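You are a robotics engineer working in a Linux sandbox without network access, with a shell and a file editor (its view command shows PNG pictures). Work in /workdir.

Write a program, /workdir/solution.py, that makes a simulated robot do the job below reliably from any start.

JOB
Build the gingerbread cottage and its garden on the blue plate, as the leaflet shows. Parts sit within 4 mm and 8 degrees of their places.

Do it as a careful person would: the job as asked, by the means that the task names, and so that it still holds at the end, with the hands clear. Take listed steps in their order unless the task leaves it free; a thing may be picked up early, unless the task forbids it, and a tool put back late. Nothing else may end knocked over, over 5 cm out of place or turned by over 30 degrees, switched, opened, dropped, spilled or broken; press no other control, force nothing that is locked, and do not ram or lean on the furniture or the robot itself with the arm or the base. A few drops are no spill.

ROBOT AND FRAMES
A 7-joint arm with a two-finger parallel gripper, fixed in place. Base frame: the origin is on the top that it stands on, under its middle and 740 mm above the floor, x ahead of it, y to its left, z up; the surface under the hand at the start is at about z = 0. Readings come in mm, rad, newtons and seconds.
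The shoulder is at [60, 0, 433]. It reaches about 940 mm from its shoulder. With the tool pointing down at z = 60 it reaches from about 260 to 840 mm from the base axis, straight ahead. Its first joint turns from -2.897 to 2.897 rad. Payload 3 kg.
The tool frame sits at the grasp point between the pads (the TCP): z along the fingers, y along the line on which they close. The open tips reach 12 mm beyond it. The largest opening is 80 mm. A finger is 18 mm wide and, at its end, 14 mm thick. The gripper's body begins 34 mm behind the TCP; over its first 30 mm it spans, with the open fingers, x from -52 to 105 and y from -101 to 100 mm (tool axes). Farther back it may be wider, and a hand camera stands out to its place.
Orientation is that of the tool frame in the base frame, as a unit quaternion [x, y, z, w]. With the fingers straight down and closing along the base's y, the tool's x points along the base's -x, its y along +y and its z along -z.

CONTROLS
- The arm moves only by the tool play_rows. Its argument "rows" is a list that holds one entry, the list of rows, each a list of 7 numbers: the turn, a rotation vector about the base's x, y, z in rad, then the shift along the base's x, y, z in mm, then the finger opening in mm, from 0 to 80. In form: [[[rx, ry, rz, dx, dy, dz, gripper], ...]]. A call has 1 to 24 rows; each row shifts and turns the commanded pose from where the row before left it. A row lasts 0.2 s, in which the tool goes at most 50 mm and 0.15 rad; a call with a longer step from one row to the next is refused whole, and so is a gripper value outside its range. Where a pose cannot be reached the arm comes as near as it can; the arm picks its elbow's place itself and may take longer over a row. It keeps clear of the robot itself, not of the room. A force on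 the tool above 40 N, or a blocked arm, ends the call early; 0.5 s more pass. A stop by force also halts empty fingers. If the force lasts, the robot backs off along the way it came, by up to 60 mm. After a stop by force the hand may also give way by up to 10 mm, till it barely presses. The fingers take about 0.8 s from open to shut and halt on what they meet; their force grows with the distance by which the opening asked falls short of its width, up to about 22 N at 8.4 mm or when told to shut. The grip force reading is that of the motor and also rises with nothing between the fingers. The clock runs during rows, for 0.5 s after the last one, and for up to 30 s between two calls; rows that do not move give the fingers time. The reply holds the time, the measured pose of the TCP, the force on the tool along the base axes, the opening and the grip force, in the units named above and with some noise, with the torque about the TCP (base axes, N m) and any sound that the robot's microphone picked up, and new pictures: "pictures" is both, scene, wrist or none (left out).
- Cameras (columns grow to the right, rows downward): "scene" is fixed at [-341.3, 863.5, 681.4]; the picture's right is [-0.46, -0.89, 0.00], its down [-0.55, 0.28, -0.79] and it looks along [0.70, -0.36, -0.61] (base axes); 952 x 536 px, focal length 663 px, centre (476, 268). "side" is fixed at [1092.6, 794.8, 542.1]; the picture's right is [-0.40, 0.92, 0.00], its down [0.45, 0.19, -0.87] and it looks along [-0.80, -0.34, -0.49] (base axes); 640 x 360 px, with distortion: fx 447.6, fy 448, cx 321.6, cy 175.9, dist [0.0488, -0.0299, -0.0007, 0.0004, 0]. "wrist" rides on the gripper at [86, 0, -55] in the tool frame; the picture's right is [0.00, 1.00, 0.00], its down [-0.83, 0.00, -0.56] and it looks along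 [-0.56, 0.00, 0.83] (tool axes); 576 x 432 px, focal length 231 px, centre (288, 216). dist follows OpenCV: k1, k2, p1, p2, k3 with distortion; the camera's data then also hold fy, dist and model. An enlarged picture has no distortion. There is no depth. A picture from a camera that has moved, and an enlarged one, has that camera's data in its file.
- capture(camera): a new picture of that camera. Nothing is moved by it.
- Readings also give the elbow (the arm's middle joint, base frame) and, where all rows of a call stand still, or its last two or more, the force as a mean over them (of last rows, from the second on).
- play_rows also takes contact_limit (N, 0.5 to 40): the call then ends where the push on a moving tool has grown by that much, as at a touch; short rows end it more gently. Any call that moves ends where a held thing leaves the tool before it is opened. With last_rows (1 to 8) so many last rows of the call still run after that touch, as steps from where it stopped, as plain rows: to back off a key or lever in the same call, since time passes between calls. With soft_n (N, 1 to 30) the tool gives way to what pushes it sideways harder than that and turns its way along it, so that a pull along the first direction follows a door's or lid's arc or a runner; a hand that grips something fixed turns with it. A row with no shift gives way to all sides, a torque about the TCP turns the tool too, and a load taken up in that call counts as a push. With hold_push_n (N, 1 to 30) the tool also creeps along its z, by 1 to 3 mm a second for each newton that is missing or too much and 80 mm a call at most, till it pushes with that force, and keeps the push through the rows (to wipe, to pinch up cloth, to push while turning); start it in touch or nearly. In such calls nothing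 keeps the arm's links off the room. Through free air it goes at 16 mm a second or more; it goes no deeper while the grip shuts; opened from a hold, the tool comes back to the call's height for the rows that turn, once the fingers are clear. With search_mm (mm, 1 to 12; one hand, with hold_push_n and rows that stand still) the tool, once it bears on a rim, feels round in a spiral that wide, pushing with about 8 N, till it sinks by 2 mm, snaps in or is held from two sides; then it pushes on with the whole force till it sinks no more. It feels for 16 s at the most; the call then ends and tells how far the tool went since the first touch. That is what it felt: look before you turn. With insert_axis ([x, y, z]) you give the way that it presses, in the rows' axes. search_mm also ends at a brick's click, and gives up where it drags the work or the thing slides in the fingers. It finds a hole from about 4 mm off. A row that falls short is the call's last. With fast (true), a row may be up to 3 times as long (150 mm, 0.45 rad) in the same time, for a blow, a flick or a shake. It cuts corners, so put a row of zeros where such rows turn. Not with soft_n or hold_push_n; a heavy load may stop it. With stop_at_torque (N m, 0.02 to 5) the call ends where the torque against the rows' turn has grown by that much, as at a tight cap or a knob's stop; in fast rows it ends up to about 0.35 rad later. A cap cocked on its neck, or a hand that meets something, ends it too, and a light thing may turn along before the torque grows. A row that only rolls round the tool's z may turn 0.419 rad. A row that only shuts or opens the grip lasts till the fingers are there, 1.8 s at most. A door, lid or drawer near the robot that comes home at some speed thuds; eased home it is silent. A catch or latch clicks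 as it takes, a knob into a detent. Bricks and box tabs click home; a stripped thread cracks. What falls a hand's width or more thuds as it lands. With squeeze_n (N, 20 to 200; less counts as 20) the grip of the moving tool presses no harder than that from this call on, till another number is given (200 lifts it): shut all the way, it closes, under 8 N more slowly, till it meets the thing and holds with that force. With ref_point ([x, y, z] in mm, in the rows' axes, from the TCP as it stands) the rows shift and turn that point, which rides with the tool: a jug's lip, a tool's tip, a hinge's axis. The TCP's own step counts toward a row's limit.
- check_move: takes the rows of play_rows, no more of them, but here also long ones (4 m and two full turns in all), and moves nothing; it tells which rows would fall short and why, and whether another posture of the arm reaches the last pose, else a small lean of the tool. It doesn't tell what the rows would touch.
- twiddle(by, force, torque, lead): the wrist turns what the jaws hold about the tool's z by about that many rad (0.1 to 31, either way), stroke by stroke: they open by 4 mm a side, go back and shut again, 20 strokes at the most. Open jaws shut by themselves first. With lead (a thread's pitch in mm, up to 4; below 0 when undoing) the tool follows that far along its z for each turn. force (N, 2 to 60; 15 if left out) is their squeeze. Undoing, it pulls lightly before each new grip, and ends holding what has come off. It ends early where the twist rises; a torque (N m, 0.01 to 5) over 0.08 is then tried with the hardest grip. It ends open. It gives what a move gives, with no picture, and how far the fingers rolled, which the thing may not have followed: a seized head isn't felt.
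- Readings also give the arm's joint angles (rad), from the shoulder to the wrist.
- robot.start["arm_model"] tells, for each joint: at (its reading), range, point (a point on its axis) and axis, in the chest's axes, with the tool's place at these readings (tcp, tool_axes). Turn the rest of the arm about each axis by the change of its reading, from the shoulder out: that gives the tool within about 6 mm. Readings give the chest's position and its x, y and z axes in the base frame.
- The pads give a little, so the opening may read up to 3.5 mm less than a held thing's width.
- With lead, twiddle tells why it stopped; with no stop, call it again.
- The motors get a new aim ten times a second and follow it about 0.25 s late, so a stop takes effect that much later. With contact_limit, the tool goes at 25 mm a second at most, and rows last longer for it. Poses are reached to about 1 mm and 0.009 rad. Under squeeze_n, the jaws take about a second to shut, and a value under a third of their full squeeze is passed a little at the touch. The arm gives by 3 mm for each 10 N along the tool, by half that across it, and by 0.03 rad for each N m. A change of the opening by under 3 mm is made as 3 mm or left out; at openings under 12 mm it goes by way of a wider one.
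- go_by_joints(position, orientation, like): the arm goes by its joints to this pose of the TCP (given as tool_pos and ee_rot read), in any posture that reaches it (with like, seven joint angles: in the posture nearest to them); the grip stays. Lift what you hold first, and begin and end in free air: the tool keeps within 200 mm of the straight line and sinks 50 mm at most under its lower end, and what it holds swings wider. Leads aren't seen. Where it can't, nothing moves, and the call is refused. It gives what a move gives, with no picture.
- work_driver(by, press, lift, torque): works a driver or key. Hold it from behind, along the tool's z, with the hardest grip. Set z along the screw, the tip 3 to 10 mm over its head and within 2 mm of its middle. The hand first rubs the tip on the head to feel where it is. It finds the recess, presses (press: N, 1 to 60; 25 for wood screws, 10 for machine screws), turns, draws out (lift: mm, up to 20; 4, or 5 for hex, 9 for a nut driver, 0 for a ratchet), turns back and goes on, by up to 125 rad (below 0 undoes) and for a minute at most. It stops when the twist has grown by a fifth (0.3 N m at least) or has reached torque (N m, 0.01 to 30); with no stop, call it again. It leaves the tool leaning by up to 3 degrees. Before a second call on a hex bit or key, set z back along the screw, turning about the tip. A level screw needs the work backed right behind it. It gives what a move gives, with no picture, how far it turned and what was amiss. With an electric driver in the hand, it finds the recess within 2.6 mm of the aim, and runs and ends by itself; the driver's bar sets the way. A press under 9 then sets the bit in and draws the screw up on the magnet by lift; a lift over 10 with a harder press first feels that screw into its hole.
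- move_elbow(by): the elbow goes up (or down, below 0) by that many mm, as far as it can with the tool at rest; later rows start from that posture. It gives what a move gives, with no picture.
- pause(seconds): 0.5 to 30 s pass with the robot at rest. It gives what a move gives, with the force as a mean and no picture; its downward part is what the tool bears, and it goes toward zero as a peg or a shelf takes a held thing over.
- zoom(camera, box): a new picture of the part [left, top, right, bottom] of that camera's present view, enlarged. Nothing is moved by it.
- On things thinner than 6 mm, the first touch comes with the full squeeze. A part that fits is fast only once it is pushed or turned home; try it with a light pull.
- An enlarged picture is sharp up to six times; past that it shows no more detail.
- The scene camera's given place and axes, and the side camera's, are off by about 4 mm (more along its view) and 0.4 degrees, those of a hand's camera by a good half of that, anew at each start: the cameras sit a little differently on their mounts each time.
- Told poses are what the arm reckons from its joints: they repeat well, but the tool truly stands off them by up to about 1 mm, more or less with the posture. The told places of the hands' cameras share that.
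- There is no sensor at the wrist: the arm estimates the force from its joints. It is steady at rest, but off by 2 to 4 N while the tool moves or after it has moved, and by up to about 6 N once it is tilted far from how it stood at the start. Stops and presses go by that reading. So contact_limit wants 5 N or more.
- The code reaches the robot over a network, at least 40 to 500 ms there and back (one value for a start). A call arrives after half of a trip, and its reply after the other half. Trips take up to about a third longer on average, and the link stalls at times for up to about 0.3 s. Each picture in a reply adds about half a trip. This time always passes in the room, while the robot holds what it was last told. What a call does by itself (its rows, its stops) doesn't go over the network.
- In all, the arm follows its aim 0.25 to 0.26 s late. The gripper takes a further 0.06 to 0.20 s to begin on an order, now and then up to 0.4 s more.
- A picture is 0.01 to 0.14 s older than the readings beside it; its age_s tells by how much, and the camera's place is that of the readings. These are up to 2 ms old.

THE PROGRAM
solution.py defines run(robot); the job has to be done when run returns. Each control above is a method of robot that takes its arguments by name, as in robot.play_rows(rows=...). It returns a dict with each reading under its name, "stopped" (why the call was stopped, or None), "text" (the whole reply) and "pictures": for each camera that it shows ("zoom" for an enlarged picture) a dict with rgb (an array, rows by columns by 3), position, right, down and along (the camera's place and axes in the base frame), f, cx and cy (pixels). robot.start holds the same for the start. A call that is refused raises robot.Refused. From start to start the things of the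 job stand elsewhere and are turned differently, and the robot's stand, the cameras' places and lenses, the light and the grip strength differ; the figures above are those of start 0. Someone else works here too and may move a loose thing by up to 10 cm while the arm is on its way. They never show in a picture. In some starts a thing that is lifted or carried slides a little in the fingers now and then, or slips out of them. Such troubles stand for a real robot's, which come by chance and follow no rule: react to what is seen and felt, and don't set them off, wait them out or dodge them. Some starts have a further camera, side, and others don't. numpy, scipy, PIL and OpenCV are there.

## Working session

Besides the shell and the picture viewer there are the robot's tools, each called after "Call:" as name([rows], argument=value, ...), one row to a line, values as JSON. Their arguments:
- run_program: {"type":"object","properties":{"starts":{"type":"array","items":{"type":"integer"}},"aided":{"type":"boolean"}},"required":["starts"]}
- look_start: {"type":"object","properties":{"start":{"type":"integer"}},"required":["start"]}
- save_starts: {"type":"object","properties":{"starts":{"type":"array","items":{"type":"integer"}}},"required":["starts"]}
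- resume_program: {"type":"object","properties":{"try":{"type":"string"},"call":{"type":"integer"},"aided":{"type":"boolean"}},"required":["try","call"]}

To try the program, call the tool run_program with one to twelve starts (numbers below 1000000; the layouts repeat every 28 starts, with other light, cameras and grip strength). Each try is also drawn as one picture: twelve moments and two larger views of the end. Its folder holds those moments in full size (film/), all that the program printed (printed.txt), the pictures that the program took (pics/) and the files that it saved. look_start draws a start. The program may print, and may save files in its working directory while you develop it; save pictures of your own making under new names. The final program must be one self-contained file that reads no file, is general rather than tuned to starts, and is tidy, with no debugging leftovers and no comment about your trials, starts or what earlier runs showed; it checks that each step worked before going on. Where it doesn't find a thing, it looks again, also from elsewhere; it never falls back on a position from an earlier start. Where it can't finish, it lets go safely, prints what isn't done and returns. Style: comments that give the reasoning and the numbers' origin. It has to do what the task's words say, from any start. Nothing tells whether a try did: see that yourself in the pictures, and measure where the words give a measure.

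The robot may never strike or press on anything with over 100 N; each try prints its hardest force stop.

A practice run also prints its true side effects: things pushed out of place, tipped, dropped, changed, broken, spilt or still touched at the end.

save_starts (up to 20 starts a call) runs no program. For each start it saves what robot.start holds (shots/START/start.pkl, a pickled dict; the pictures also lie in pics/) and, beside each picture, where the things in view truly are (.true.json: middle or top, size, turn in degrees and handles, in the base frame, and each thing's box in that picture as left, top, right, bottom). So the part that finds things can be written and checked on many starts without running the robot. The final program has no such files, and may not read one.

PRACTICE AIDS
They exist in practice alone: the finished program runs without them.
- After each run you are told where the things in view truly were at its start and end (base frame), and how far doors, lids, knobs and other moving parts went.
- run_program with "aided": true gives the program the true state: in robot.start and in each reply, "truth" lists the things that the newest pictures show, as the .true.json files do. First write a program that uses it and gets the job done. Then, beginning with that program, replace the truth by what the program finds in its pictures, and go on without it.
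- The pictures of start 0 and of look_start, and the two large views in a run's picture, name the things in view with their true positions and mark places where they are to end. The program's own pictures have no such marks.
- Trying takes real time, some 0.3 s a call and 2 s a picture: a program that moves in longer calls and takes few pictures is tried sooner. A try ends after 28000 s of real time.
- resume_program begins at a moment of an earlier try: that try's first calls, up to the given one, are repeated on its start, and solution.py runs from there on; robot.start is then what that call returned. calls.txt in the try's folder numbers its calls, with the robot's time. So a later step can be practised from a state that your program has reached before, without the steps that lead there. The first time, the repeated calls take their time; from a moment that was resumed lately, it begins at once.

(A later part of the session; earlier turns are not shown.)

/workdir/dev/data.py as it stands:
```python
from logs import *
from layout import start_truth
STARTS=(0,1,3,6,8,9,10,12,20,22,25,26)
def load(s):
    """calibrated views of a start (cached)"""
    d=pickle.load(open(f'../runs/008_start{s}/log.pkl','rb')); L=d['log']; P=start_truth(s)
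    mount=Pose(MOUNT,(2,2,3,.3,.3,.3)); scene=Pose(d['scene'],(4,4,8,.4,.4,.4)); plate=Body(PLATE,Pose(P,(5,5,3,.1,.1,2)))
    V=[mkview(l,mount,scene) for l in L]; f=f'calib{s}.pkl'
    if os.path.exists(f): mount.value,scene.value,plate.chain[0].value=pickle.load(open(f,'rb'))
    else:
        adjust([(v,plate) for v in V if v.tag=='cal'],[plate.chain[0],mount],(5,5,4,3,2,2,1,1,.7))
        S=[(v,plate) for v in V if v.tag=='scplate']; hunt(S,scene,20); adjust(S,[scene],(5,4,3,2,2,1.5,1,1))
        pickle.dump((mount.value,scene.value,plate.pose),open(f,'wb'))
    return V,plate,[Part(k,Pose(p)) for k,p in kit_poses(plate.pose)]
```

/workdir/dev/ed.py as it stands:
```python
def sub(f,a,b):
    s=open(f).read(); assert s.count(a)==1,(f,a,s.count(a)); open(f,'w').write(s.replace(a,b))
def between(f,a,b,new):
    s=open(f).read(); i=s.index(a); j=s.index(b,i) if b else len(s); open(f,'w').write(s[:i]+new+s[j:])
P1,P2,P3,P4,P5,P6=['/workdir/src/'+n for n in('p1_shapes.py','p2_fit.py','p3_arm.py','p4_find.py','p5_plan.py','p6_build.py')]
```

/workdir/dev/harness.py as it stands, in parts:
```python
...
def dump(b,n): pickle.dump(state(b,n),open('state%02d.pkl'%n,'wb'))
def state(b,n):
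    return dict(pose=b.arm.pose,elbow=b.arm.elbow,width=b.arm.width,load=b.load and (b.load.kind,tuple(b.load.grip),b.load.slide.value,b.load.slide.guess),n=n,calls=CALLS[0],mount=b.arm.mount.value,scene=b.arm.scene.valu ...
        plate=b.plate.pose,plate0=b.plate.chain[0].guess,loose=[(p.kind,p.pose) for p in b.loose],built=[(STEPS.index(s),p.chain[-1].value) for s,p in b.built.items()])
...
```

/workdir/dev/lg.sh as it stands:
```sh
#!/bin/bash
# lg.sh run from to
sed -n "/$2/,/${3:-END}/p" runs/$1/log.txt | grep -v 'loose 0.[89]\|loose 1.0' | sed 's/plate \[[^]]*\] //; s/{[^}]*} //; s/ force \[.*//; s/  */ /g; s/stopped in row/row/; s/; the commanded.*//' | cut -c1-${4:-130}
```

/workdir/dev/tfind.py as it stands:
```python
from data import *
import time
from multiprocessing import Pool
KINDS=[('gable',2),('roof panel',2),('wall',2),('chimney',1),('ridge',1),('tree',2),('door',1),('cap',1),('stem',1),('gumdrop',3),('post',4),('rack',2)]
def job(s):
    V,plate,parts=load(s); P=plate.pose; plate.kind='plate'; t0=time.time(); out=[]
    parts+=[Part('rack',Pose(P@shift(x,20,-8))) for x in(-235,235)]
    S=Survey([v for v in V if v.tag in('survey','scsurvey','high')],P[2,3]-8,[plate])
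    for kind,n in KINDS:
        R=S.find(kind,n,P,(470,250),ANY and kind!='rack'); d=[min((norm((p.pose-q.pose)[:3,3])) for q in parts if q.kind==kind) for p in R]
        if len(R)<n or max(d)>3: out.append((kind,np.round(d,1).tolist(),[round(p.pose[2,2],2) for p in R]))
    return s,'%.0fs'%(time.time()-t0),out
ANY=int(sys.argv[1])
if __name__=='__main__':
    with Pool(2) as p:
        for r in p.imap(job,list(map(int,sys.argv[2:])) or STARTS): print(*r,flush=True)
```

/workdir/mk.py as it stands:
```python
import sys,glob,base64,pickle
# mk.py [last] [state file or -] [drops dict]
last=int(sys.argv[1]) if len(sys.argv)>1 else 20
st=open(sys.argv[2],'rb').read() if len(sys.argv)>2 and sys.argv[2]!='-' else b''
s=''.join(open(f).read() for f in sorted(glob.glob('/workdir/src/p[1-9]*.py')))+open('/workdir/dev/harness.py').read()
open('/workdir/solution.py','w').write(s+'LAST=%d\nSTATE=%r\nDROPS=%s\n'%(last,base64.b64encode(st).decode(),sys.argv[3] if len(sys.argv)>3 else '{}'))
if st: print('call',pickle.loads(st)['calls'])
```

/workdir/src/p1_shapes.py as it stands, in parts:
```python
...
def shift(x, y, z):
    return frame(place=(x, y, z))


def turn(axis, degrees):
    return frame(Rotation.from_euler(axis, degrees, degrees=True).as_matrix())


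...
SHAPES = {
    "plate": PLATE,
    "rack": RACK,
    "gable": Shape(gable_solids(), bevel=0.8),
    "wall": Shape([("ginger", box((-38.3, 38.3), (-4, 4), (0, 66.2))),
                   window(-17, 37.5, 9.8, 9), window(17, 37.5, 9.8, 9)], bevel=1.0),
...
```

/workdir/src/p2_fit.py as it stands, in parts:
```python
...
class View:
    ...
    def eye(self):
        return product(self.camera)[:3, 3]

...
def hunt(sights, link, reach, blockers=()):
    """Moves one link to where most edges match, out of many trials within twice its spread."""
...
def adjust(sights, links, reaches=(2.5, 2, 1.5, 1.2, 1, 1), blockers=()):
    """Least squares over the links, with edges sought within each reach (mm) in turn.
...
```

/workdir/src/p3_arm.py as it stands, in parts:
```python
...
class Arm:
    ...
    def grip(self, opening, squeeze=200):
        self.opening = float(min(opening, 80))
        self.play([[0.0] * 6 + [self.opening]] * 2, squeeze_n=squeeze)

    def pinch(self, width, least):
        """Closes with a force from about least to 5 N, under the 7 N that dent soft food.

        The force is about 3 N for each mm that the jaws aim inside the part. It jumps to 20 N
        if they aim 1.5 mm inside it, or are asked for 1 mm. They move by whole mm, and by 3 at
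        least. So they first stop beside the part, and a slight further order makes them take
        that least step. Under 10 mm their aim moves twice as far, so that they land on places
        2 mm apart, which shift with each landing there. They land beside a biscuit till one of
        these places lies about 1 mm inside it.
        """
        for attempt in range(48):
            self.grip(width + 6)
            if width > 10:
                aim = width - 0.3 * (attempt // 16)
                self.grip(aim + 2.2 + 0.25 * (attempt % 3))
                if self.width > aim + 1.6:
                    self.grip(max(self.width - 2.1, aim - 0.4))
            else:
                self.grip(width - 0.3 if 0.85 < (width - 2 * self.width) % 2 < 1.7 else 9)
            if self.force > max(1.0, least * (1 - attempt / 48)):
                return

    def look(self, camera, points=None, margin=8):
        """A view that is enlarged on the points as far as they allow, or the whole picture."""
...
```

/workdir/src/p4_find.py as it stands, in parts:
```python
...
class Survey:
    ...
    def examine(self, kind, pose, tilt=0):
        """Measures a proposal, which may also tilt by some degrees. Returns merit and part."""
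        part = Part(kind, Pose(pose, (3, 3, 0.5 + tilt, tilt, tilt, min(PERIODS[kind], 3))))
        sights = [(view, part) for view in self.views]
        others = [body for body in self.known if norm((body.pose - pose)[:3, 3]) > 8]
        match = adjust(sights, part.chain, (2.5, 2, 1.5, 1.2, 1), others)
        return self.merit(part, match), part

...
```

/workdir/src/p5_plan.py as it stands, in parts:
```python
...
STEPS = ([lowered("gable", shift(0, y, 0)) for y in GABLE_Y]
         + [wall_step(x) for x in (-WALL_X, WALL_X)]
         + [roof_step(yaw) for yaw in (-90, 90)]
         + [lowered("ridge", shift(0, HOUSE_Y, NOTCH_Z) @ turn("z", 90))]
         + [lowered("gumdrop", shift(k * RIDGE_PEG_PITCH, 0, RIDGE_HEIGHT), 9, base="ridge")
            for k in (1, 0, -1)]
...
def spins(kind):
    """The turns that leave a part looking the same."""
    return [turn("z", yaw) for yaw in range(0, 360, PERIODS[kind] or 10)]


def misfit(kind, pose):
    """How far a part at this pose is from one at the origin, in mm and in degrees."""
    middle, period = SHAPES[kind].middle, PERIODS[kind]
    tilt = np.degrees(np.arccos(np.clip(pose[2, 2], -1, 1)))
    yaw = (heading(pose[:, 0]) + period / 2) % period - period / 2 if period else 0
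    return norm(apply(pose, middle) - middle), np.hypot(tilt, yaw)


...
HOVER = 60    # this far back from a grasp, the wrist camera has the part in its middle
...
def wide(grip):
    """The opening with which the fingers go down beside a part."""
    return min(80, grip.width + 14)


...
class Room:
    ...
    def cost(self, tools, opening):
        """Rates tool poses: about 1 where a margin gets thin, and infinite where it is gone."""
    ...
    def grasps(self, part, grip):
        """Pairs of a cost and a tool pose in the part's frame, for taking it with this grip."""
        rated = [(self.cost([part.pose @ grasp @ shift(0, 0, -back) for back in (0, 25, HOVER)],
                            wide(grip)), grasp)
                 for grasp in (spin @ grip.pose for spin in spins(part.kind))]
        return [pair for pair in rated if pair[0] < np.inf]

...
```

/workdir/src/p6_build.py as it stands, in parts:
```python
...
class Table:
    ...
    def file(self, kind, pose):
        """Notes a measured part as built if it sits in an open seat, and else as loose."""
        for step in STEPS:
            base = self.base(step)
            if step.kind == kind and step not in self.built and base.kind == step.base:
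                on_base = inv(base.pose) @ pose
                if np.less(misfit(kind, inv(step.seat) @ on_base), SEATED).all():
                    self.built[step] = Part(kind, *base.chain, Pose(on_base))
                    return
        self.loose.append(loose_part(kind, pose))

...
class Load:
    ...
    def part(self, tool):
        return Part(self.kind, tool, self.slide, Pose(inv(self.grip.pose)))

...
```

```bash
cd /workdir/dev; export OMP_NUM_THREADS=1; cat > t2.py <<'E'
from ed import *
sub(P4,"""        match = adjust(sights, part.chain, (2.5, 2, 1.5, 1.2, 1), others)
""","""        if kind == "rack":  # a fit can catch on the wrong edges of its many rails
            hunt(sights, part.chain[0], 10, others)
        match = adjust(sights, part.chain, (2.5, 2, 1.5, 1.2, 1), others)
""")
E
python3 t2.py; time python3 tfind.py 0 25 1; time python3 tfind.py 1 0 3 8 25
```

```text
25 23s [('roof panel', [0.9, 3.3], [np.float64(1.0), np.float64(1.0)])]
1 22s []
0 80s []
3 83s []
8 75s []
25 78s [('roof panel', [0.9, 57.4], [np.float64(1.0), np.float64(-1.0)]), ('post', [39.9, 39.2, 39.6, 5.2], [np.float64(-1.0), np.float64(-1.0), np.float64(-1.0), np.float64(0.99)])]
real	0m23.680s
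user	0m42.841s
sys	0m2.123s

real	2m41.572s
user	5m7.228s
sys	0m5.758s
```

```bash
cd /workdir; ls runs/036_start25 | head -80 | tr '\n' ' '; cat dev/mont.py dev/show.py
```

```text
calls.txt film film.png log.txt m0059.pkl m0061.pkl m0063.pkl m0072.pkl m0076.pkl m0080.pkl m0085.pkl m0090.pkl m0092.pkl m0094.pkl m0114.pkl m0118.pkl m0122.pkl m0131.pkl m0135.pkl m0139.pkl m0144.pkl m0160.pkl m0162.pkl m0164.pkl m0183.pkl m0188.pkl m0192.pkl m0196.pkl m0200.pkl m0204.pkl m0209.pkl m0214.pkl m0216.pkl m0218.pkl m0241.pkl m0245.pkl m0249.pkl m0253.pkl m0257.pkl m0261.pkl m0266.pkl m0282.pkl m0284.pkl m0286.pkl m0301.pkl m0305.pkl m0309.pkl m0314.pkl m0320.pkl m0322.pkl m0324.pkl m0339.pkl m0343.pkl m0347.pkl m0352.pkl m0357.pkl m0359.pkl m0361.pkl m0369.pkl m0373.pkl m0377.pkl m0382.pkl m0387.pkl m0389.pkl m0391.pkl m0400.pkl m0405.pkl m0409.pkl m0414.pkl m0419.pkl m0421.pkl m0423.pkl m0432.pkl m0437.pkl m0441.pkl m0446.pkl m0451.pkl m0453.pkl m0455.pkl m0463.pkl import sys,cv2,glob,numpy as np
# mont.py dir pattern... -> dev/a.jpg
d=sys.argv[1]; fs=[f for p in sys.argv[2:] for f in sorted(glob.glob(f'{d}/{p}*.jpg'))]
ims=[cv2.imread(f) for f in fs]; W=max(1344,max(i.shape[1] for i in ims)); rows=[]; cur=[]
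for f,i in zip(fs,ims):
    cv2.putText(i,f.split('/')[-1],(4,14),0,0.5,(0,255,255),1)
    if sum(c.shape[1] for c in cur)+i.shape[1]>W: rows.append(cur); cur=[]
    cur.append(i)
rows.append(cur)
out=np.vstack([np.pad(np.hstack(r),((0,0),(0,W-sum(c.shape[1] for c in r)),(0,0))) for r in rows])
cv2.imwrite('/workdir/dev/a.jpg',out,[1,88])
from teval import *
def marks(v,part,blockers,k=2,size=440):
    o=Outline(v,part,blockers); im=v.raw[...,::-1].copy(); c=v.project(apply(part.pose,part.shape.corners))[0]
    lo=np.maximum(c.min(0)-15,0).astype(int); hi=np.minimum(c.max(0)+15,v.size).astype(int); k=size/(hi-lo).max()
    im=cv2.resize(im[lo[1]:hi[1],lo[0]:hi[0]],None,fx=k,fy=k,interpolation=cv2.INTER_CUBIC)
    if len(o.chosen)>=5:
        w,h=tally([o])
        for p,g in zip((v.project(o.points)[0]-lo)*k,h): cv2.circle(im,(int(p[0]*16),int(p[1]*16)),18,(0,255,0) if g>.2 else (255,0,255),-1,cv2.LINE_AA,4)
    return np.pad(im[:size,:size],((0,size-min(size,im.shape[0])),(0,size-min(size,im.shape[1])),(0,0)))
if __name__=='__main__':
    ims=[]
    for a in sys.argv[1:]:
        s,n,w=a.split(':'); run=s if '_' in s else '031_s'+s; d,b,V,part,p0,m=replay('../runs/%s/m%04d.pkl'%(run.replace('_s','_start'),int(n))); print(a,'%.2f'%m,twist(inv(p0)@part.pose))
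        for c in w: ims.append(marks(V[{'w':min(1,len(V)-1),'s':-1}[c]],part,b.things))
    ims+=[ims[0]*0]*(-len(ims)%3); cv2.imwrite('a.jpg',np.vstack([np.hstack(ims[i:i+3]) for i in range(0,len(ims),3)]),[1,90])
```

```bash
cd /workdir; python3 dev/mont.py runs/036_start25 v0282 v0314 v0352; ls runs/036_start25/v0282* runs/036_start25/v0314*
```

```text
runs/036_start25/v0282_loose_roofpanel.jpg
runs/036_start25/v0314_built_roofpanel.jpg
```

View /workdir/dev/a.jpg

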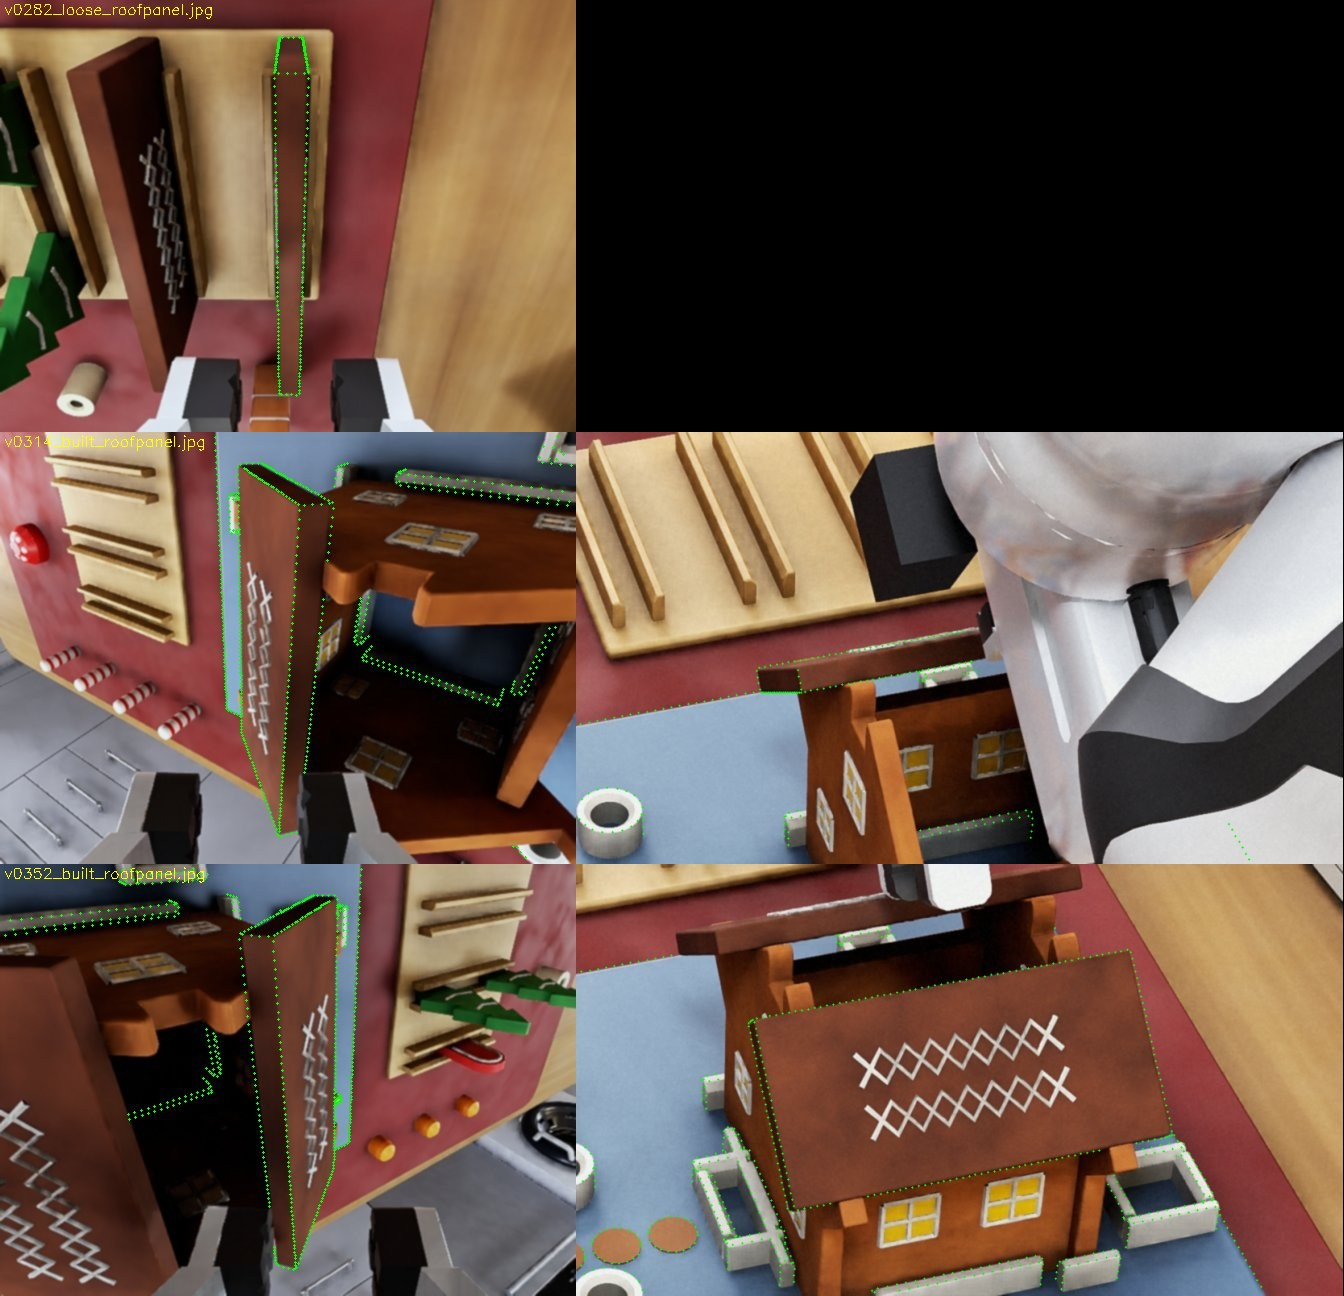

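```bash
cd /workdir/dev; export OMP_NUM_THREADS=1; cat > t2.py <<'E'
from ed import *
sub(P5,'''def misfit(kind, pose):''','''def flips(kind):
    """No turn, and the turn end over end for a part whose ends are alike."""
    over = shift(*2 * SHAPES[kind].middle) @ turn("x", 180)
    return [np.eye(4)] + [over] * (kind in ("roof panel", "post", "stem"))


def misfit(kind, pose):''')
sub(P5,'''        rated = [(self.cost([part.pose @ grasp @ shift(0, 0, -back) for back in (0, 25, HOVER)],
                            wide(grip)), grasp)
                 for grasp in (spin @ grip.pose for spin in spins(part.kind))]
''','''        grasps = [flip @ spin @ grip.pose for flip in flips(part.kind) for spin in spins(part.kind)]
        rated = [(self.cost([part.pose @ grasp @ shift(0, 0, -back) for back in (0, 25, HOVER)],
                            wide(grip)), grasp) for grasp in grasps]
''')
sub(P6,'''        for step in STEPS:
            base = self.base(step)
''','''        pose = max((pose @ flip for flip in flips(kind)), key=lambda alike: alike[2, 2])
        for step in STEPS:
            base = self.base(step)
''')
E
python3 t2.py; cd ..; tail -12 runs/036_start5/log.txt | cut -c1-200; ls runs/036_start5/state*; python3 mk.py 5 runs/036_start5/state03.pkl
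```

```text
881 1284  seek 0 missing ['wall'] 17s
912 1334  seek 0 missing ['wall'] 17s
943 1385  seek 0 missing ['wall'] 16s
943 1385 STEP 3 wall real 1556 [ 1.6  0.1  0.2  2.4 -0.   0.7  1.6]
944 1406 TROUBLE wall none was found [ -0.   -0.8 243.9]
956 1416  review dropped {} unbuilt [] roo 0.90 0/0 roo 0.95 0/0 rid 0.94 0/0 tre 0.86 0/0 rac 0.86 0/0 gab 0.95 0/0 gab 0.93 0/0 wal 0.93 0/0
956 1416  seek 0 missing ['wall'] 8s
987 1457  seek 0 missing ['wall'] 17s
1018 1508  seek 0 missing ['wall'] 16s
1049 1558  seek 0 missing ['wall'] 16s
1049 1558 FAILED the wall cannot be put in its place
1052 1580 END real 1766 built 3
runs/036_start5/state00.pkl
runs/036_start5/state01.pkl
runs/036_start5/state02.pkl
runs/036_start5/state03.pkl
call 271
```

```bash
cd /workdir; dev/lg.sh 036_start5 'STEP 3' 'STEP 3' 170 | head -14; cat > dev/mkstate.py <<'E'
import sys,pickle
# mkstate.py runs/X/sNNNN.pkl -> dev/state.pkl (the state of a seek or measure record)
d=pickle.load(open(sys.argv[1],'rb'))['st']; d['load']=None; pickle.dump(d,open('/workdir/dev/state.pkl','wb'))
E
python3 dev/mkstate.py runs/036_start5/s0320.pkl; python3 mk.py 5 dev/state.pkl; sed -n 316,323p runs/036_start5/calls.txt | cut -c1-100
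```

```text
271 346 STEP 3 wall real 405 [ 1.1 0.5 0. 2.4 0.7 0.1 -1.2]
273 349 plan g0 seat 0.6s
300 384 pinch 20 9.9 9.7 7.9/1.8 9.9 9.7 7.9/1.3 9.9 9.9 9.5 7.9/2.2
306 392 held 0.89 0.19 sl [ 1. -0.] part [ 0.5 0. -1. 0. -0.1 0. ] ERR! [ 90. -1. -139.] tilt 0/0 gain 1.9
306 392 TROUBLE wall it is not seen in the fingers [ 44.9 15.2 192.5]
309 396 grip 15.7 -> 16.1 0.1
320 406 review dropped unbuilt [] roo 0.96 0/0 rid 0.93 0/0 tre 0.88 0/0 rac 0.84 0/0 gab 0.95 1/0 gab 0.93 0/0 wal 0.97 1/1
320 406 seek 0 missing ['wall'] 7s
351 447 seek 0 missing ['wall'] 13s
382 493 seek 0 missing ['wall'] 12s
413 538 seek 0 missing ['wall'] 14s
413 538 STEP 3 wall real 615 [ 1.8 0.1 -0. 2.4 0. 0.7 1.6]
519 706 STEP 3 wall real 791 [ 1.9 0.1 -0. 2.4 0. 0.7 1.6]
520 727 TROUBLE wall none was found [ -0.4 -0.1 243.6]
call 320
316 402.9 s zoom
317 403.2 s check_move
318 406.1 s play_rows
319 406.2 s zoom
320 406.5 s zoom
321 418.6 s play_rows
322 418.8 s check_move
323 421.2 s play_rows
```

Call:
resume_program(try="036_start5", call=320, aided=true)

```text
start 5: the program ran to its end; ended at 1590 s after 1037 calls; force stops 0; side effects: none; picture: runs/037_start5/film.png
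truly, at the start (base frame, mm): cottage plate middle [274.0, 464.0, 28.0], turned 180.0 degrees; gingerbread gable middle [509.0, 417.0, 67.0], turned 180.0 degrees; gingerbread gable middle [509.0, 367.0, 67.0], turned 180.0 degrees; gingerbread wall middle [509.0, 517.0, 46.0], turned 180.0 degrees; gingerbread wall middle [509.0, 467.0, 46.0], turned 180.0 degrees; gingerbread roof panel middle [39.0, 420.0, 42.0], turned 180.0 degrees; gingerbread roof panel middle [39.0, 370.0, 42.0], turned 180.0 degrees; wafer ridge middle [275.0, 624.0, 23.0], turned -90.0 degrees; orange gumdrop middle [105.0, 599.0, 17.0], turned 180.0 degrees; orange gumdrop middle [50.0, 600.0, 17.0], turned 180.0 degrees; orange gumdrop middle [-5.0, 600.0, 17.0], turned 180.0 degrees; biscuit door middle [39.0, 520.0, 39.0], turned 180.0 degrees; biscuit tree middle [73.0, 470.0, 53.0], turned 180.0 degrees; biscuit tree middle [5.0, 470.0, 53.0], turned 180.0 degrees; fudge chimney middle [-86.0, 380.0, 71.0], turned 180.0 degrees; peppermint post middle [615.0, 597.0, 28.0], turned 180.0 degrees
truly, at the end (base frame, mm): cottage plate middle [274.0, 463.0, 28.0], turned 180.0 degrees; gingerbread gable middle [274.0, 490.0, 70.0], turned -180.0 degrees; gingerbread gable middle [273.0, 404.0, 70.0], turned 180.0 degrees; gingerbread wall middle [428.0, 527.0, 25.0], turned 155.0 degrees; gingerbread wall middle [318.0, 447.0, 49.0], turned 90.0 degrees; gingerbread roof panel middle [39.0, 420.0, 42.0], turned 180.0 degrees; gingerbread roof panel middle [39.0, 370.0, 42.0], turned 180.0 degrees; wafer ridge middle [275.0, 624.0, 23.0], turned -90.0 degrees; orange gumdrop middle [105.0, 599.0, 17.0], turned 180.0 degrees; orange gumdrop middle [50.0, 600.0, 17.0], turned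 180.0 degrees; orange gumdrop middle [-5.0, 600.0, 17.0], turned 180.0 degrees; biscuit door middle [39.0, 520.0, 39.0], turned 180.0 degrees; biscuit tree middle [73.0, 470.0, 53.0], turned 180.0 degrees; biscuit tree middle [5.0, 470.0, 53.0], turned 180.0 degrees; fudge chimney middle [-86.0, 380.0, 71.0], turned 180.0 degrees; peppermint post middle [615.0, 597.0, 28.0], turned 180.0 degrees
T 3 none was found; T 3 the fingers did not close on; T 3 the fingers did not close on; T 3 the fingers did not close on; T 3 the fingers did not close on; T 3 the fingers did not close on; T 3 the fingers did not close on; FAILED the wall cannot be put in its place
built 3
```

```bash
cd /workdir; dev/lg.sh 037_start5 'STEP 3' END 200 | head -40; ls runs/037_start5/v* | head -30 | xargs -n1 basename | tr '\n' ' '
```

```text
320 406 STEP 3 wall real 318 [ 1.4 -0. -0. 2.6 0. 0.6 1. ]
321 410 TROUBLE wall none was found [ -0.2 0.1 243.9]
333 420 review dropped unbuilt [] rac 0.76 0/0 rid 0.95 0/0 gab 0.90 0/0 gab 0.94 0/0 wal 0.94 0/0
333 420 seek 1 missing [] 8s ('wall', [-139.0, -34.0, 10.0], 'ERR [ 1. -0. -1.] tilt 90/89')
333 420 STEP 3 wall real 339 [ 1.3 0. -0. 2.5 0. 0.6 1. ]
335 434 plan g10 ('REST', [-349.0, 87.0, -8.0, 0.0, 0.0, 46.0]) 0.5s
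486 600 pinch 144 80.1 80.1 80.1 80.1
487 601 grip 80 -> 80.1 0.2
487 601 TROUBLE wall the fingers did not close on it [-161.1 -83.9 21.8]
503 620 review dropped unbuilt [] pos 0.90 0/0 pos 0.91 0/0 rac 0.87 0/0 rid 0.92 0/0 wal 0.88 0/1 gab 0.91 0/0 gab 0.95 0/0 wal 0.90 0/1
503 620 seek 0 missing [] 1s
503 620 STEP 3 wall real 590 [ 1.3 0.3 -0.3 2.1 0.1 0.7 0.9]
505 627 plan g10 ('REST', [-342.0, 82.0, -8.0, 0.0, 0.0, -81.0]) 0.5s
511 638 move err [0.4 1.2 1.6] [0.2 0.2 0. ] w 79.9 0.1
656 792 pinch 144 79.9 79.9 79.9 79.9
657 794 grip 80 -> 79.9 0.1
657 794 TROUBLE wall the fingers did not close on it [-161.2 -84. 21.3]
660 796 move err [-0.9 -0.5 -1.9] [-0.2 -0.3 0.1] w 80.1 0.1
673 814 review dropped unbuilt [] pos 0.92 0/0 pos 0.91 0/0 rac 0.87 0/0 rid 0.92 0/0 wal 0.88 1/0 gab 0.93 0/0 gab 0.94 0/0 wal 0.89 0/0
673 814 seek 0 missing [] 0s
673 814 STEP 3 wall real 803 [ 1.4 0.3 -0.3 2.1 0.2 0.7 0.8]
675 820 CHECK would fall short: row 12 (row 12: joint 2 at its end (1 is at the shoulder); short by 34.0 mm and 0.0 rad; another posture of the arm reaches the last pose)
676 820 plan g10 ('REST', [353.0, -93.0, -8.0, 0.0, 0.0, 96.0]) 1.6s
682 831 move err [0.1 1.5 1.4] [ 0.3 -0. -0.1] w 79.9 0.1
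827 985 pinch 144 80.1 80.1 80.1 80.1
828 986 grip 80 -> 80.1 0.1
828 986 TROUBLE wall the fingers did not close on it [-160.7 -84.1 21. ]
831 988 move err [-0.1 -0.1 -2.1] [-0.2 -0.1 0.2] w 80.1 0.0
844 1006 review dropped unbuilt [] pos 0.90 0/0 pos 0.90 0/0 rac 0.88 1/0 rid 0.93 1/0 wal 0.85 0/0 gab 0.94 0/0 gab 0.96 0/0 wal 0.89 0/0
844 1006 seek 0 missing [] 0s
844 1006 STEP 3 wall real 1073 [ 1.4 0.3 -0.4 2.1 0.2 0.7 0.8]
846 1013 plan g10 ('REST', [-361.0, 111.0, -8.0, 0.0, 0.0, 30.0]) 0.5s
852 1025 move err [1.2 1.9 1.2] [ 0.2 0. -0.2] w 79.9 0.1
997 1178 pinch 144 79.9 79.9 79.9 79.9
998 1179 grip 80 -> 79.9 0.0
998 1179 TROUBLE wall the fingers did not close on it [-161.7 -84.8 21.1]
1014 1199 review dropped unbuilt [] pos 0.91 0/0 pos 0.90 0/0 rac 0.88 0/0 rid 0.92 0/0 wal 0.87 0/0 gab 0.93 0/0 gab 0.95 0/0 wal 0.89 0/0
1014 1199 seek 0 missing [] 0s
1014 1199 STEP 3 wall real 1298 [ 1.5 0.3 -0.4 2.1 0.2 0.7 0.8]
1016 1205 plan g10 ('REST', [-341.0, 74.0, -8.0, 0.0, 0.0, -89.0]) 0.4s
v0323_trouble.jpg v0333_seek.jpg v0338_loose_wall.jpg v0340_loose_wall.jpg v0342_loose_wall.jpg v0489_trouble.jpg v0503_seek.jpg v0508_loose_wall.jpg v0510_loose_wall.jpg v0512_loose_wall.jpg v0659_trouble.jpg v0673_seek.jpg v0679_loose_wall.jpg v0681_loose_wall.jpg v0683_loose_wall.jpg v0830_trouble.jpg v0844_seek.jpg v0849_loose_wall.jpg v0851_loose_wall.jpg v0853_loose_wall.jpg v1000_trouble.jpg v1014_seek.jpg v1019_loose_wall.jpg v1021_loose_wall.jpg v1023_loose_wall.jpg v1170_trouble.jpg v1184_seek.jpg v1189_loose_wall.jpg v1191_loose_wall.jpg v1193_loose_wall.jpg 
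```

```bash
cd /workdir/dev; export OMP_NUM_THREADS=1; cat > t2.py <<'E'
from ed import *
sub(P3,'''            if width > 10:
                aim = width - 0.3 * (attempt // 16)
                self.grip(aim + 2.2 + 0.25 * (attempt % 3))
                if self.width > aim + 1.6:
                    self.grip(max(self.width - 2.1, aim - 0.4))
            else:
                self.grip(width - 0.3 if 0.85 < (width - 2 * self.width) % 2 < 1.7 else 9)
''','''            aim = width - 0.3 * (attempt // 16)
            if width < 10:
                self.grip(width - 0.3 if 0.85 < (width - 2 * self.width) % 2 < 1.7 else 9)
            elif width > 74:  # wide open, they are beside it already
                self.grip(aim - 0.4)
            else:
                self.grip(aim + 2.2 + 0.25 * (attempt % 3))
                if self.width > aim + 1.6:
                    self.grip(max(self.width - 2.1, aim - 0.4))
''')
E
python3 t2.py; cd ..; python3 dev/mkstate.py runs/037_start5/s0503.pkl; python3 mk.py 4 dev/state.pkl;  python3 dev/mont.py runs/037_start5 v0338 v0342 v0489
```

```text
call 503
```

View /workdir/dev/a.jpg

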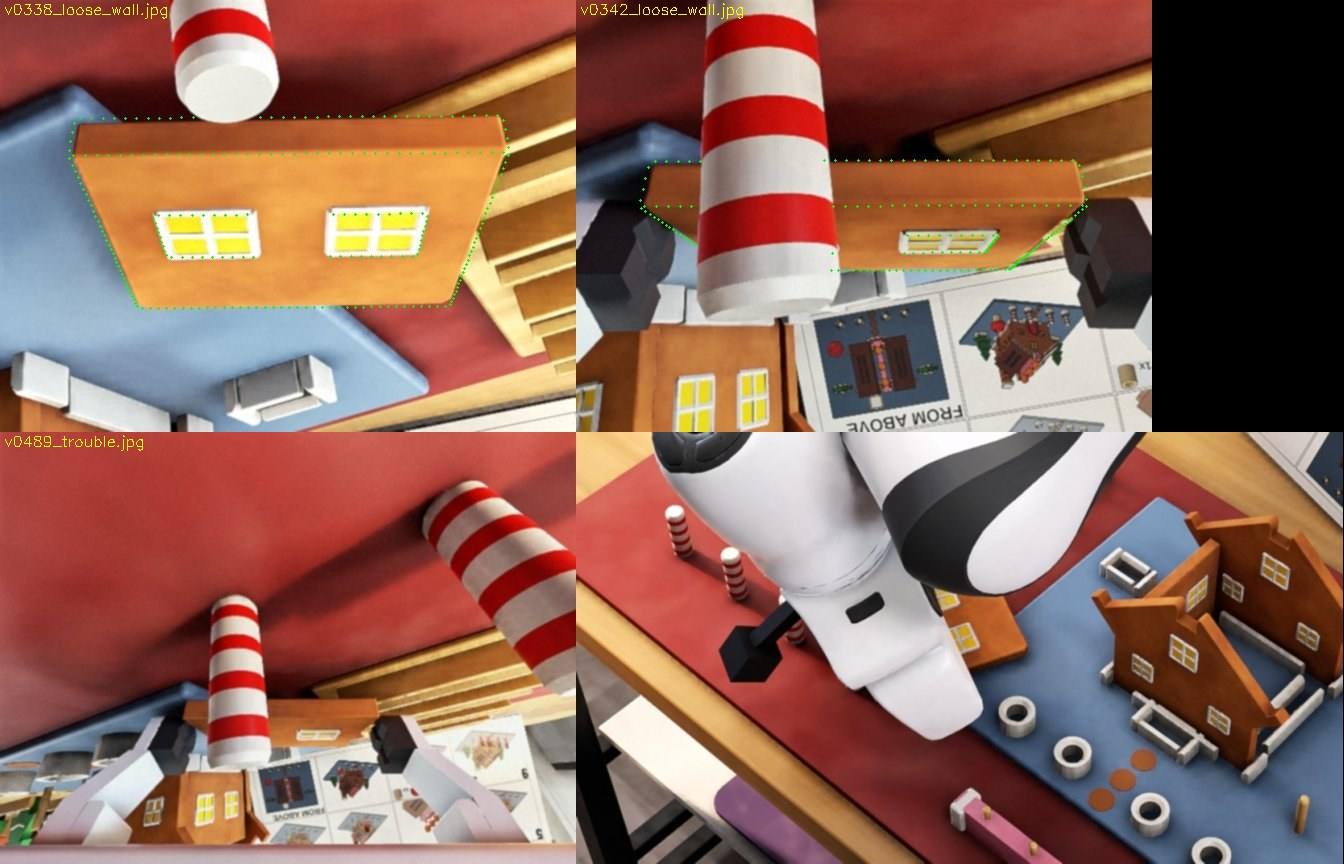

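Call:
resume_program(try="037_start5", call=503, aided=true)

```text
start 5: the program ran to its end; ended at 961 s after 304 calls; force stops 0; side effects: none; picture: runs/038_start5/film.png
truly, at the start (base frame, mm): cottage plate middle [274.0, 464.0, 28.0], turned 180.0 degrees; gingerbread gable middle [509.0, 417.0, 67.0], turned 180.0 degrees; gingerbread gable middle [509.0, 367.0, 67.0], turned 180.0 degrees; gingerbread wall middle [509.0, 517.0, 46.0], turned 180.0 degrees; gingerbread wall middle [509.0, 467.0, 46.0], turned 180.0 degrees; gingerbread roof panel middle [39.0, 420.0, 42.0], turned 180.0 degrees; gingerbread roof panel middle [39.0, 370.0, 42.0], turned 180.0 degrees; wafer ridge middle [275.0, 624.0, 23.0], turned -90.0 degrees; orange gumdrop middle [105.0, 599.0, 17.0], turned 180.0 degrees; orange gumdrop middle [50.0, 600.0, 17.0], turned 180.0 degrees; orange gumdrop middle [-5.0, 600.0, 17.0], turned 180.0 degrees; biscuit door middle [39.0, 520.0, 39.0], turned 180.0 degrees; biscuit tree middle [73.0, 470.0, 53.0], turned 180.0 degrees; biscuit tree middle [5.0, 470.0, 53.0], turned 180.0 degrees; fudge chimney middle [-86.0, 380.0, 71.0], turned 180.0 degrees; peppermint post middle [615.0, 597.0, 28.0], turned 180.0 degrees
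truly, at the end (base frame, mm): cottage plate middle [284.0, 507.0, 28.0], turned -168.0 degrees; gingerbread gable middle [280.0, 533.0, 70.0], turned -168.0 degrees; gingerbread gable middle [297.0, 449.0, 70.0], turned -168.0 degrees; gingerbread wall middle [244.0, 482.0, 49.0], turned 102.0 degrees; gingerbread wall middle [330.0, 500.0, 49.0], turned 102.0 degrees; gingerbread roof panel middle [39.0, 420.0, 42.0], turned 180.0 degrees; gingerbread roof panel middle [39.0, 370.0, 42.0], turned 180.0 degrees; wafer ridge middle [274.0, 632.0, 23.0], turned -81.0 degrees; orange gumdrop middle [105.0, 600.0, 17.0], turned 180.0 degrees; orange gumdrop middle [50.0, 600.0, 17.0], turned 180.0 degrees; orange gumdrop middle [-5.0, 600.0, 17.0], turned 180.0 degrees; biscuit door middle [40.0, 520.0, 39.0], turned 180.0 degrees; biscuit tree middle [74.0, 470.0, 53.0], turned 180.0 degrees; biscuit tree middle [6.0, 470.0, 53.0], turned 180.0 degrees; fudge chimney middle [-86.0, 380.0, 71.0], turned 180.0 degrees; peppermint post middle [615.0, 597.0, 28.0], turned 180.0 degrees
T 3 the fingers did not close on; T 3 stopped in row 2: the arm wa; T 3 stopped in row 2: the arm wa; T 3 stopped in row 2: the arm wa; T 3 stopped in row 6: the arm wa; T 3 the plate has been moved; built 4
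```

```bash
cd /workdir; dev/lg.sh 038_start5 'STEP 3' END 170 | head -70
```

```text
503 621 STEP 3 wall real 249 [ 1.3 0.3 -0.3 2.1 0.1 0.7 0.9]
505 625 plan g10 ('REST', [-349.0, 87.0, -8.0, 0.0, 0.0, 46.0]) 0.5s
516 641 pinch 4 80.1 76.3/0.8 79.6 73.0/13.3
517 642 grip 80 -> 79.0 0.0
517 642 TROUBLE wall the fingers did not close on it [-161.4 -83.8 21.5]
533 662 review dropped unbuilt [] pos 0.92 0/0 pos 0.91 0/0 rac 0.88 0/0 rid 0.92 0/0 wal 0.89 1/1 gab 0.90 0/0 gab 0.94 0/0 wal 0.90 0/0
533 662 seek 0 missing [] 0s
533 662 STEP 3 wall real 285 [ 1.4 0.3 -0.3 2.1 0.2 0.7 0.8]
535 668 plan g10 ('REST', [-342.0, 82.0, -8.0, 0.0, 0.0, -81.0]) 0.4s
541 679 move err [1. 1.6 1.6] [ 0.4 -0. 0.3] w 79.6 0.3
544 682 pinch 2 79.6 75.5/2.8
549 687 held nan 0.89 sl [ 0.1 -0.7] part [-0.7 0. 2. -0. -0. 0. ] ERR [ 0. -1. -1.] tilt 0/0 gain -0.4
550 690 STOP play_rows row 2: the arm was blocked (forearm on something outside) [2.0, 0.7, 1.7] [603.7, 378.9, 82.7] 75.2 3.3
550 690 TEXT ['the forearm leant on something, up to 40 N', 'hardest press of base, trunk or arm so far: 39 N', 'stops so far: 1']
550 690 move err [0.2 0. 4.8] [ 0.1 -0.1 0.1] w 75.2 3.3
550 690 TROUBLE wall row 2: the arm was blocked (forearm on something [-330. 83.9 66.5]
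553 691 TEXT ['the forearm leant on something, up to 12 N', 'hardest press of base, trunk or arm so far: 39 N', 'stops so far: 1']
555 692 TEXT ['hardest press of base, trunk or arm so far: 39 N', 'stops so far: 1']
558 692 held nan 0.85 sl [ 0. -0.4] part [-0.7 0. 2. -0. -0. 0. ] ERR [ 0. -0. -1.] tilt 0/0 gain -0.1
559 694 STOP play_rows row 2: the arm was blocked (forearm on something outside) [1.8, -0.4, 2.4] [603.9, 379.2, 83.5] 75.2 2.6
559 694 TEXT ['the forearm leant on something, up to 32 N', 'hardest press of base, trunk or arm so far: 39 N', 'stops so far: 2']
559 694 move err [0.4 0.3 5.6] [ 0.1 0.1 -0.3] w 75.2 2.6
559 694 TROUBLE wall row 2: the arm was blocked (forearm on something [-330.2 83.6 67.3]
562 696 TEXT ['the forearm leant on something, up to 5 N', 'hardest press of base, trunk or arm so far: 39 N', 'stops so far: 2']
564 697 TEXT ['hardest press of base, trunk or arm so far: 39 N', 'stops so far: 2']
567 697 held nan 0.85 sl [ 0.2 -0.6] part [-0.7 0. 2. -0. -0. 0. ] ERR [ 0. 0. -1.] tilt 0/0 gain -1.5
568 700 STOP play_rows row 2: the arm was blocked (forearm on something outside) [1.4, 0.3, -0.1] [603.4, 379.6, 83.5] 75.2 3.1
568 700 TEXT ['the forearm leant on something, up to 37 N', 'hardest press of base, trunk or arm so far: 39 N', 'stops so far: 3']
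568 700 move err [-0.1 0.7 5.6] [ 0.1 0.1 -0.3] w 75.2 3.1
568 700 TROUBLE wall row 2: the arm was blocked (forearm on something [-329.7 83.2 67.3]
571 701 TEXT ['the forearm leant on something, up to 10 N', 'hardest press of base, trunk or arm so far: 39 N', 'stops so far: 3']
573 701 CHECK would fall short: row 5 (row 5: joint 2 at its end (1 is at the shoulder); short by 34.0 mm and 0.0 rad; another posture of the arm reaches the last pose)
574 701 CHECK would fall short: row 1, 2, 3, 4, 5, 6 (row 1: the arm would meet the robot's body; short by 167.0 mm and 0.0 rad; another posture of the arm reaches the la
575 701 CHECK would fall short: row 1, 2, 3, 4, 5, 6 (row 1: the arm would meet the robot's body; short by 167.0 mm and 0.035 rad; another posture of the arm reaches the 
576 701 CHECK would fall short: row 1, 2, 3, 4, 5, 6, 7 (row 1: joint 2, 6 at its end (1 is at the shoulder); short by 202.0 mm and 0.89 rad; another posture of the arm r
577 701 CHECK would fall short: row 1, 5 (row 1: the arm would meet the robot's body; short by 199.0 mm and 0.14 rad; another posture of the arm reaches the last pose)
578 701 CHECK would fall short: row 1, 2, 3, 4, 5, 6 (row 1: joint 2, 6 at its end (1 is at the shoulder); short by 282.0 mm and 0.454 rad; another posture of the arm rea
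579 701 CHECK would fall short: row 1, 2, 3, 4, 5, 6 (row 1: the arm would meet the robot's body; short by 175.0 mm and 0.017 rad; another posture of the arm reaches the 
581 705 STOP play_rows row 6: the arm was blocked (hand on something outside) [1.4, 2.2, 0.6] [570.6, 390.4, 109.7] 75.2 2.8
581 705 TEXT ['the forearm leant on something, up to 13 N', 'hardest press of base, trunk or arm so far: 39 N', 'stops so far: 4']
581 705 move err [ 652.5 -232.1 16.4] [152.2 -0.3 -68. ] w 75.2 2.8
581 705 TROUBLE wall row 6: the arm was blocked (hand on something out [-296.8 72.4 93.5]
585 709 TEXT ['the forearm leant on something, up to 5 N', 'hardest press of base, trunk or arm so far: 39 N', 'stops so far: 4']
588 709 held nan 0.99 sl [0. 0.] part [-2. 0. 2.9 -0.2 -0.5 -0.5] ERR [ 0. -0. 0.] tilt 0/1 gain 3.2
589 711 TEXT ['hardest press of base, trunk or arm so far: 39 N', 'stops so far: 4']
592 711 held nan 0.98 sl [0. 0.] part [-2. 0. 2.9 -0.2 -0.5 -0.5] ERR [0. 1. 1.] tilt 0/0 gain -0.2
593 714 TEXT ['hardest press of base, trunk or arm so far: 39 N', 'stops so far: 4']
593 714 move err [-0.3 0.1 -0.2] [-0. -0. 0.1] w 75.2 2.4
596 714 held nan 0.97 sl [0. 0.] part [-2. 0. 2.9 -0.2 -0.5 -0.5] ERR [-0. 1. 1.] tilt 1/0 gain 0.1
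597 716 TEXT ['hardest press of base, trunk or arm so far: 39 N', 'stops so far: 4']
597 716 grip 80 -> 80.1 0.2
598 717 TEXT ['hardest press of base, trunk or arm so far: 39 N', 'stops so far: 4']
601 717 built nan 0.99 sl [0. 0.] part [-0.5 0.2 0.1 -0.3 0.1 -0.2] ERR [ 0. -0. -0.] tilt 0/0
602 722 TEXT ['hardest press of base, trunk or arm so far: 39 N', 'stops so far: 4']
603 724 ELBOW go_by_joints None [ 2. 0.2 -0.8 2.4 0.3 0.6 -1. ] [ 1.1 0.2 0. 2.4 0. 0.6 -0.8]
605 728 TEXT ['hardest press of base, trunk or arm so far: 39 N', 'stops so far: 4']
608 731 TEXT ['hardest press of base, trunk or arm so far: 39 N', 'stops so far: 4']
611 734 TEXT ['hardest press of base, trunk or arm so far: 39 N', 'stops so far: 4']
615 734 review dropped unbuilt [] rac 0.88 0/0 wal 0.97 1/0
615 734 seek 0 missing [] 0s
615 734 STEP 3 wall real 386 [ 1.1 0.5 -0.5 1.9 0.3 0.9 0.7]
616 742 TEXT ['hardest press of base, trunk or arm so far: 39 N', 'stops so far: 4']
617 742 plan g0 seat 0.3s
618 745 TEXT ['hardest press of base, trunk or arm so far: 39 N', 'stops so far: 4']
619 746 TEXT ['hardest press of base, trunk or arm so far: 39 N', 'stops so far: 4']
621 749 TEXT ['hardest press of base, trunk or arm so far: 39 N', 'stops so far: 4']
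623 751 TEXT ['hardest press of base, trunk or arm so far: 39 N', 'stops so far: 4']
625 753 TEXT ['hardest press of base, trunk or arm so far: 39 N', 'stops so far: 4']
626 754 TEXT ['hardest press of base, trunk or arm so far: 39 N', 'stops so far: 4']
627 755 TEXT ['hardest press of base, trunk or arm so far: 39 N', 'stops so far: 4']
```

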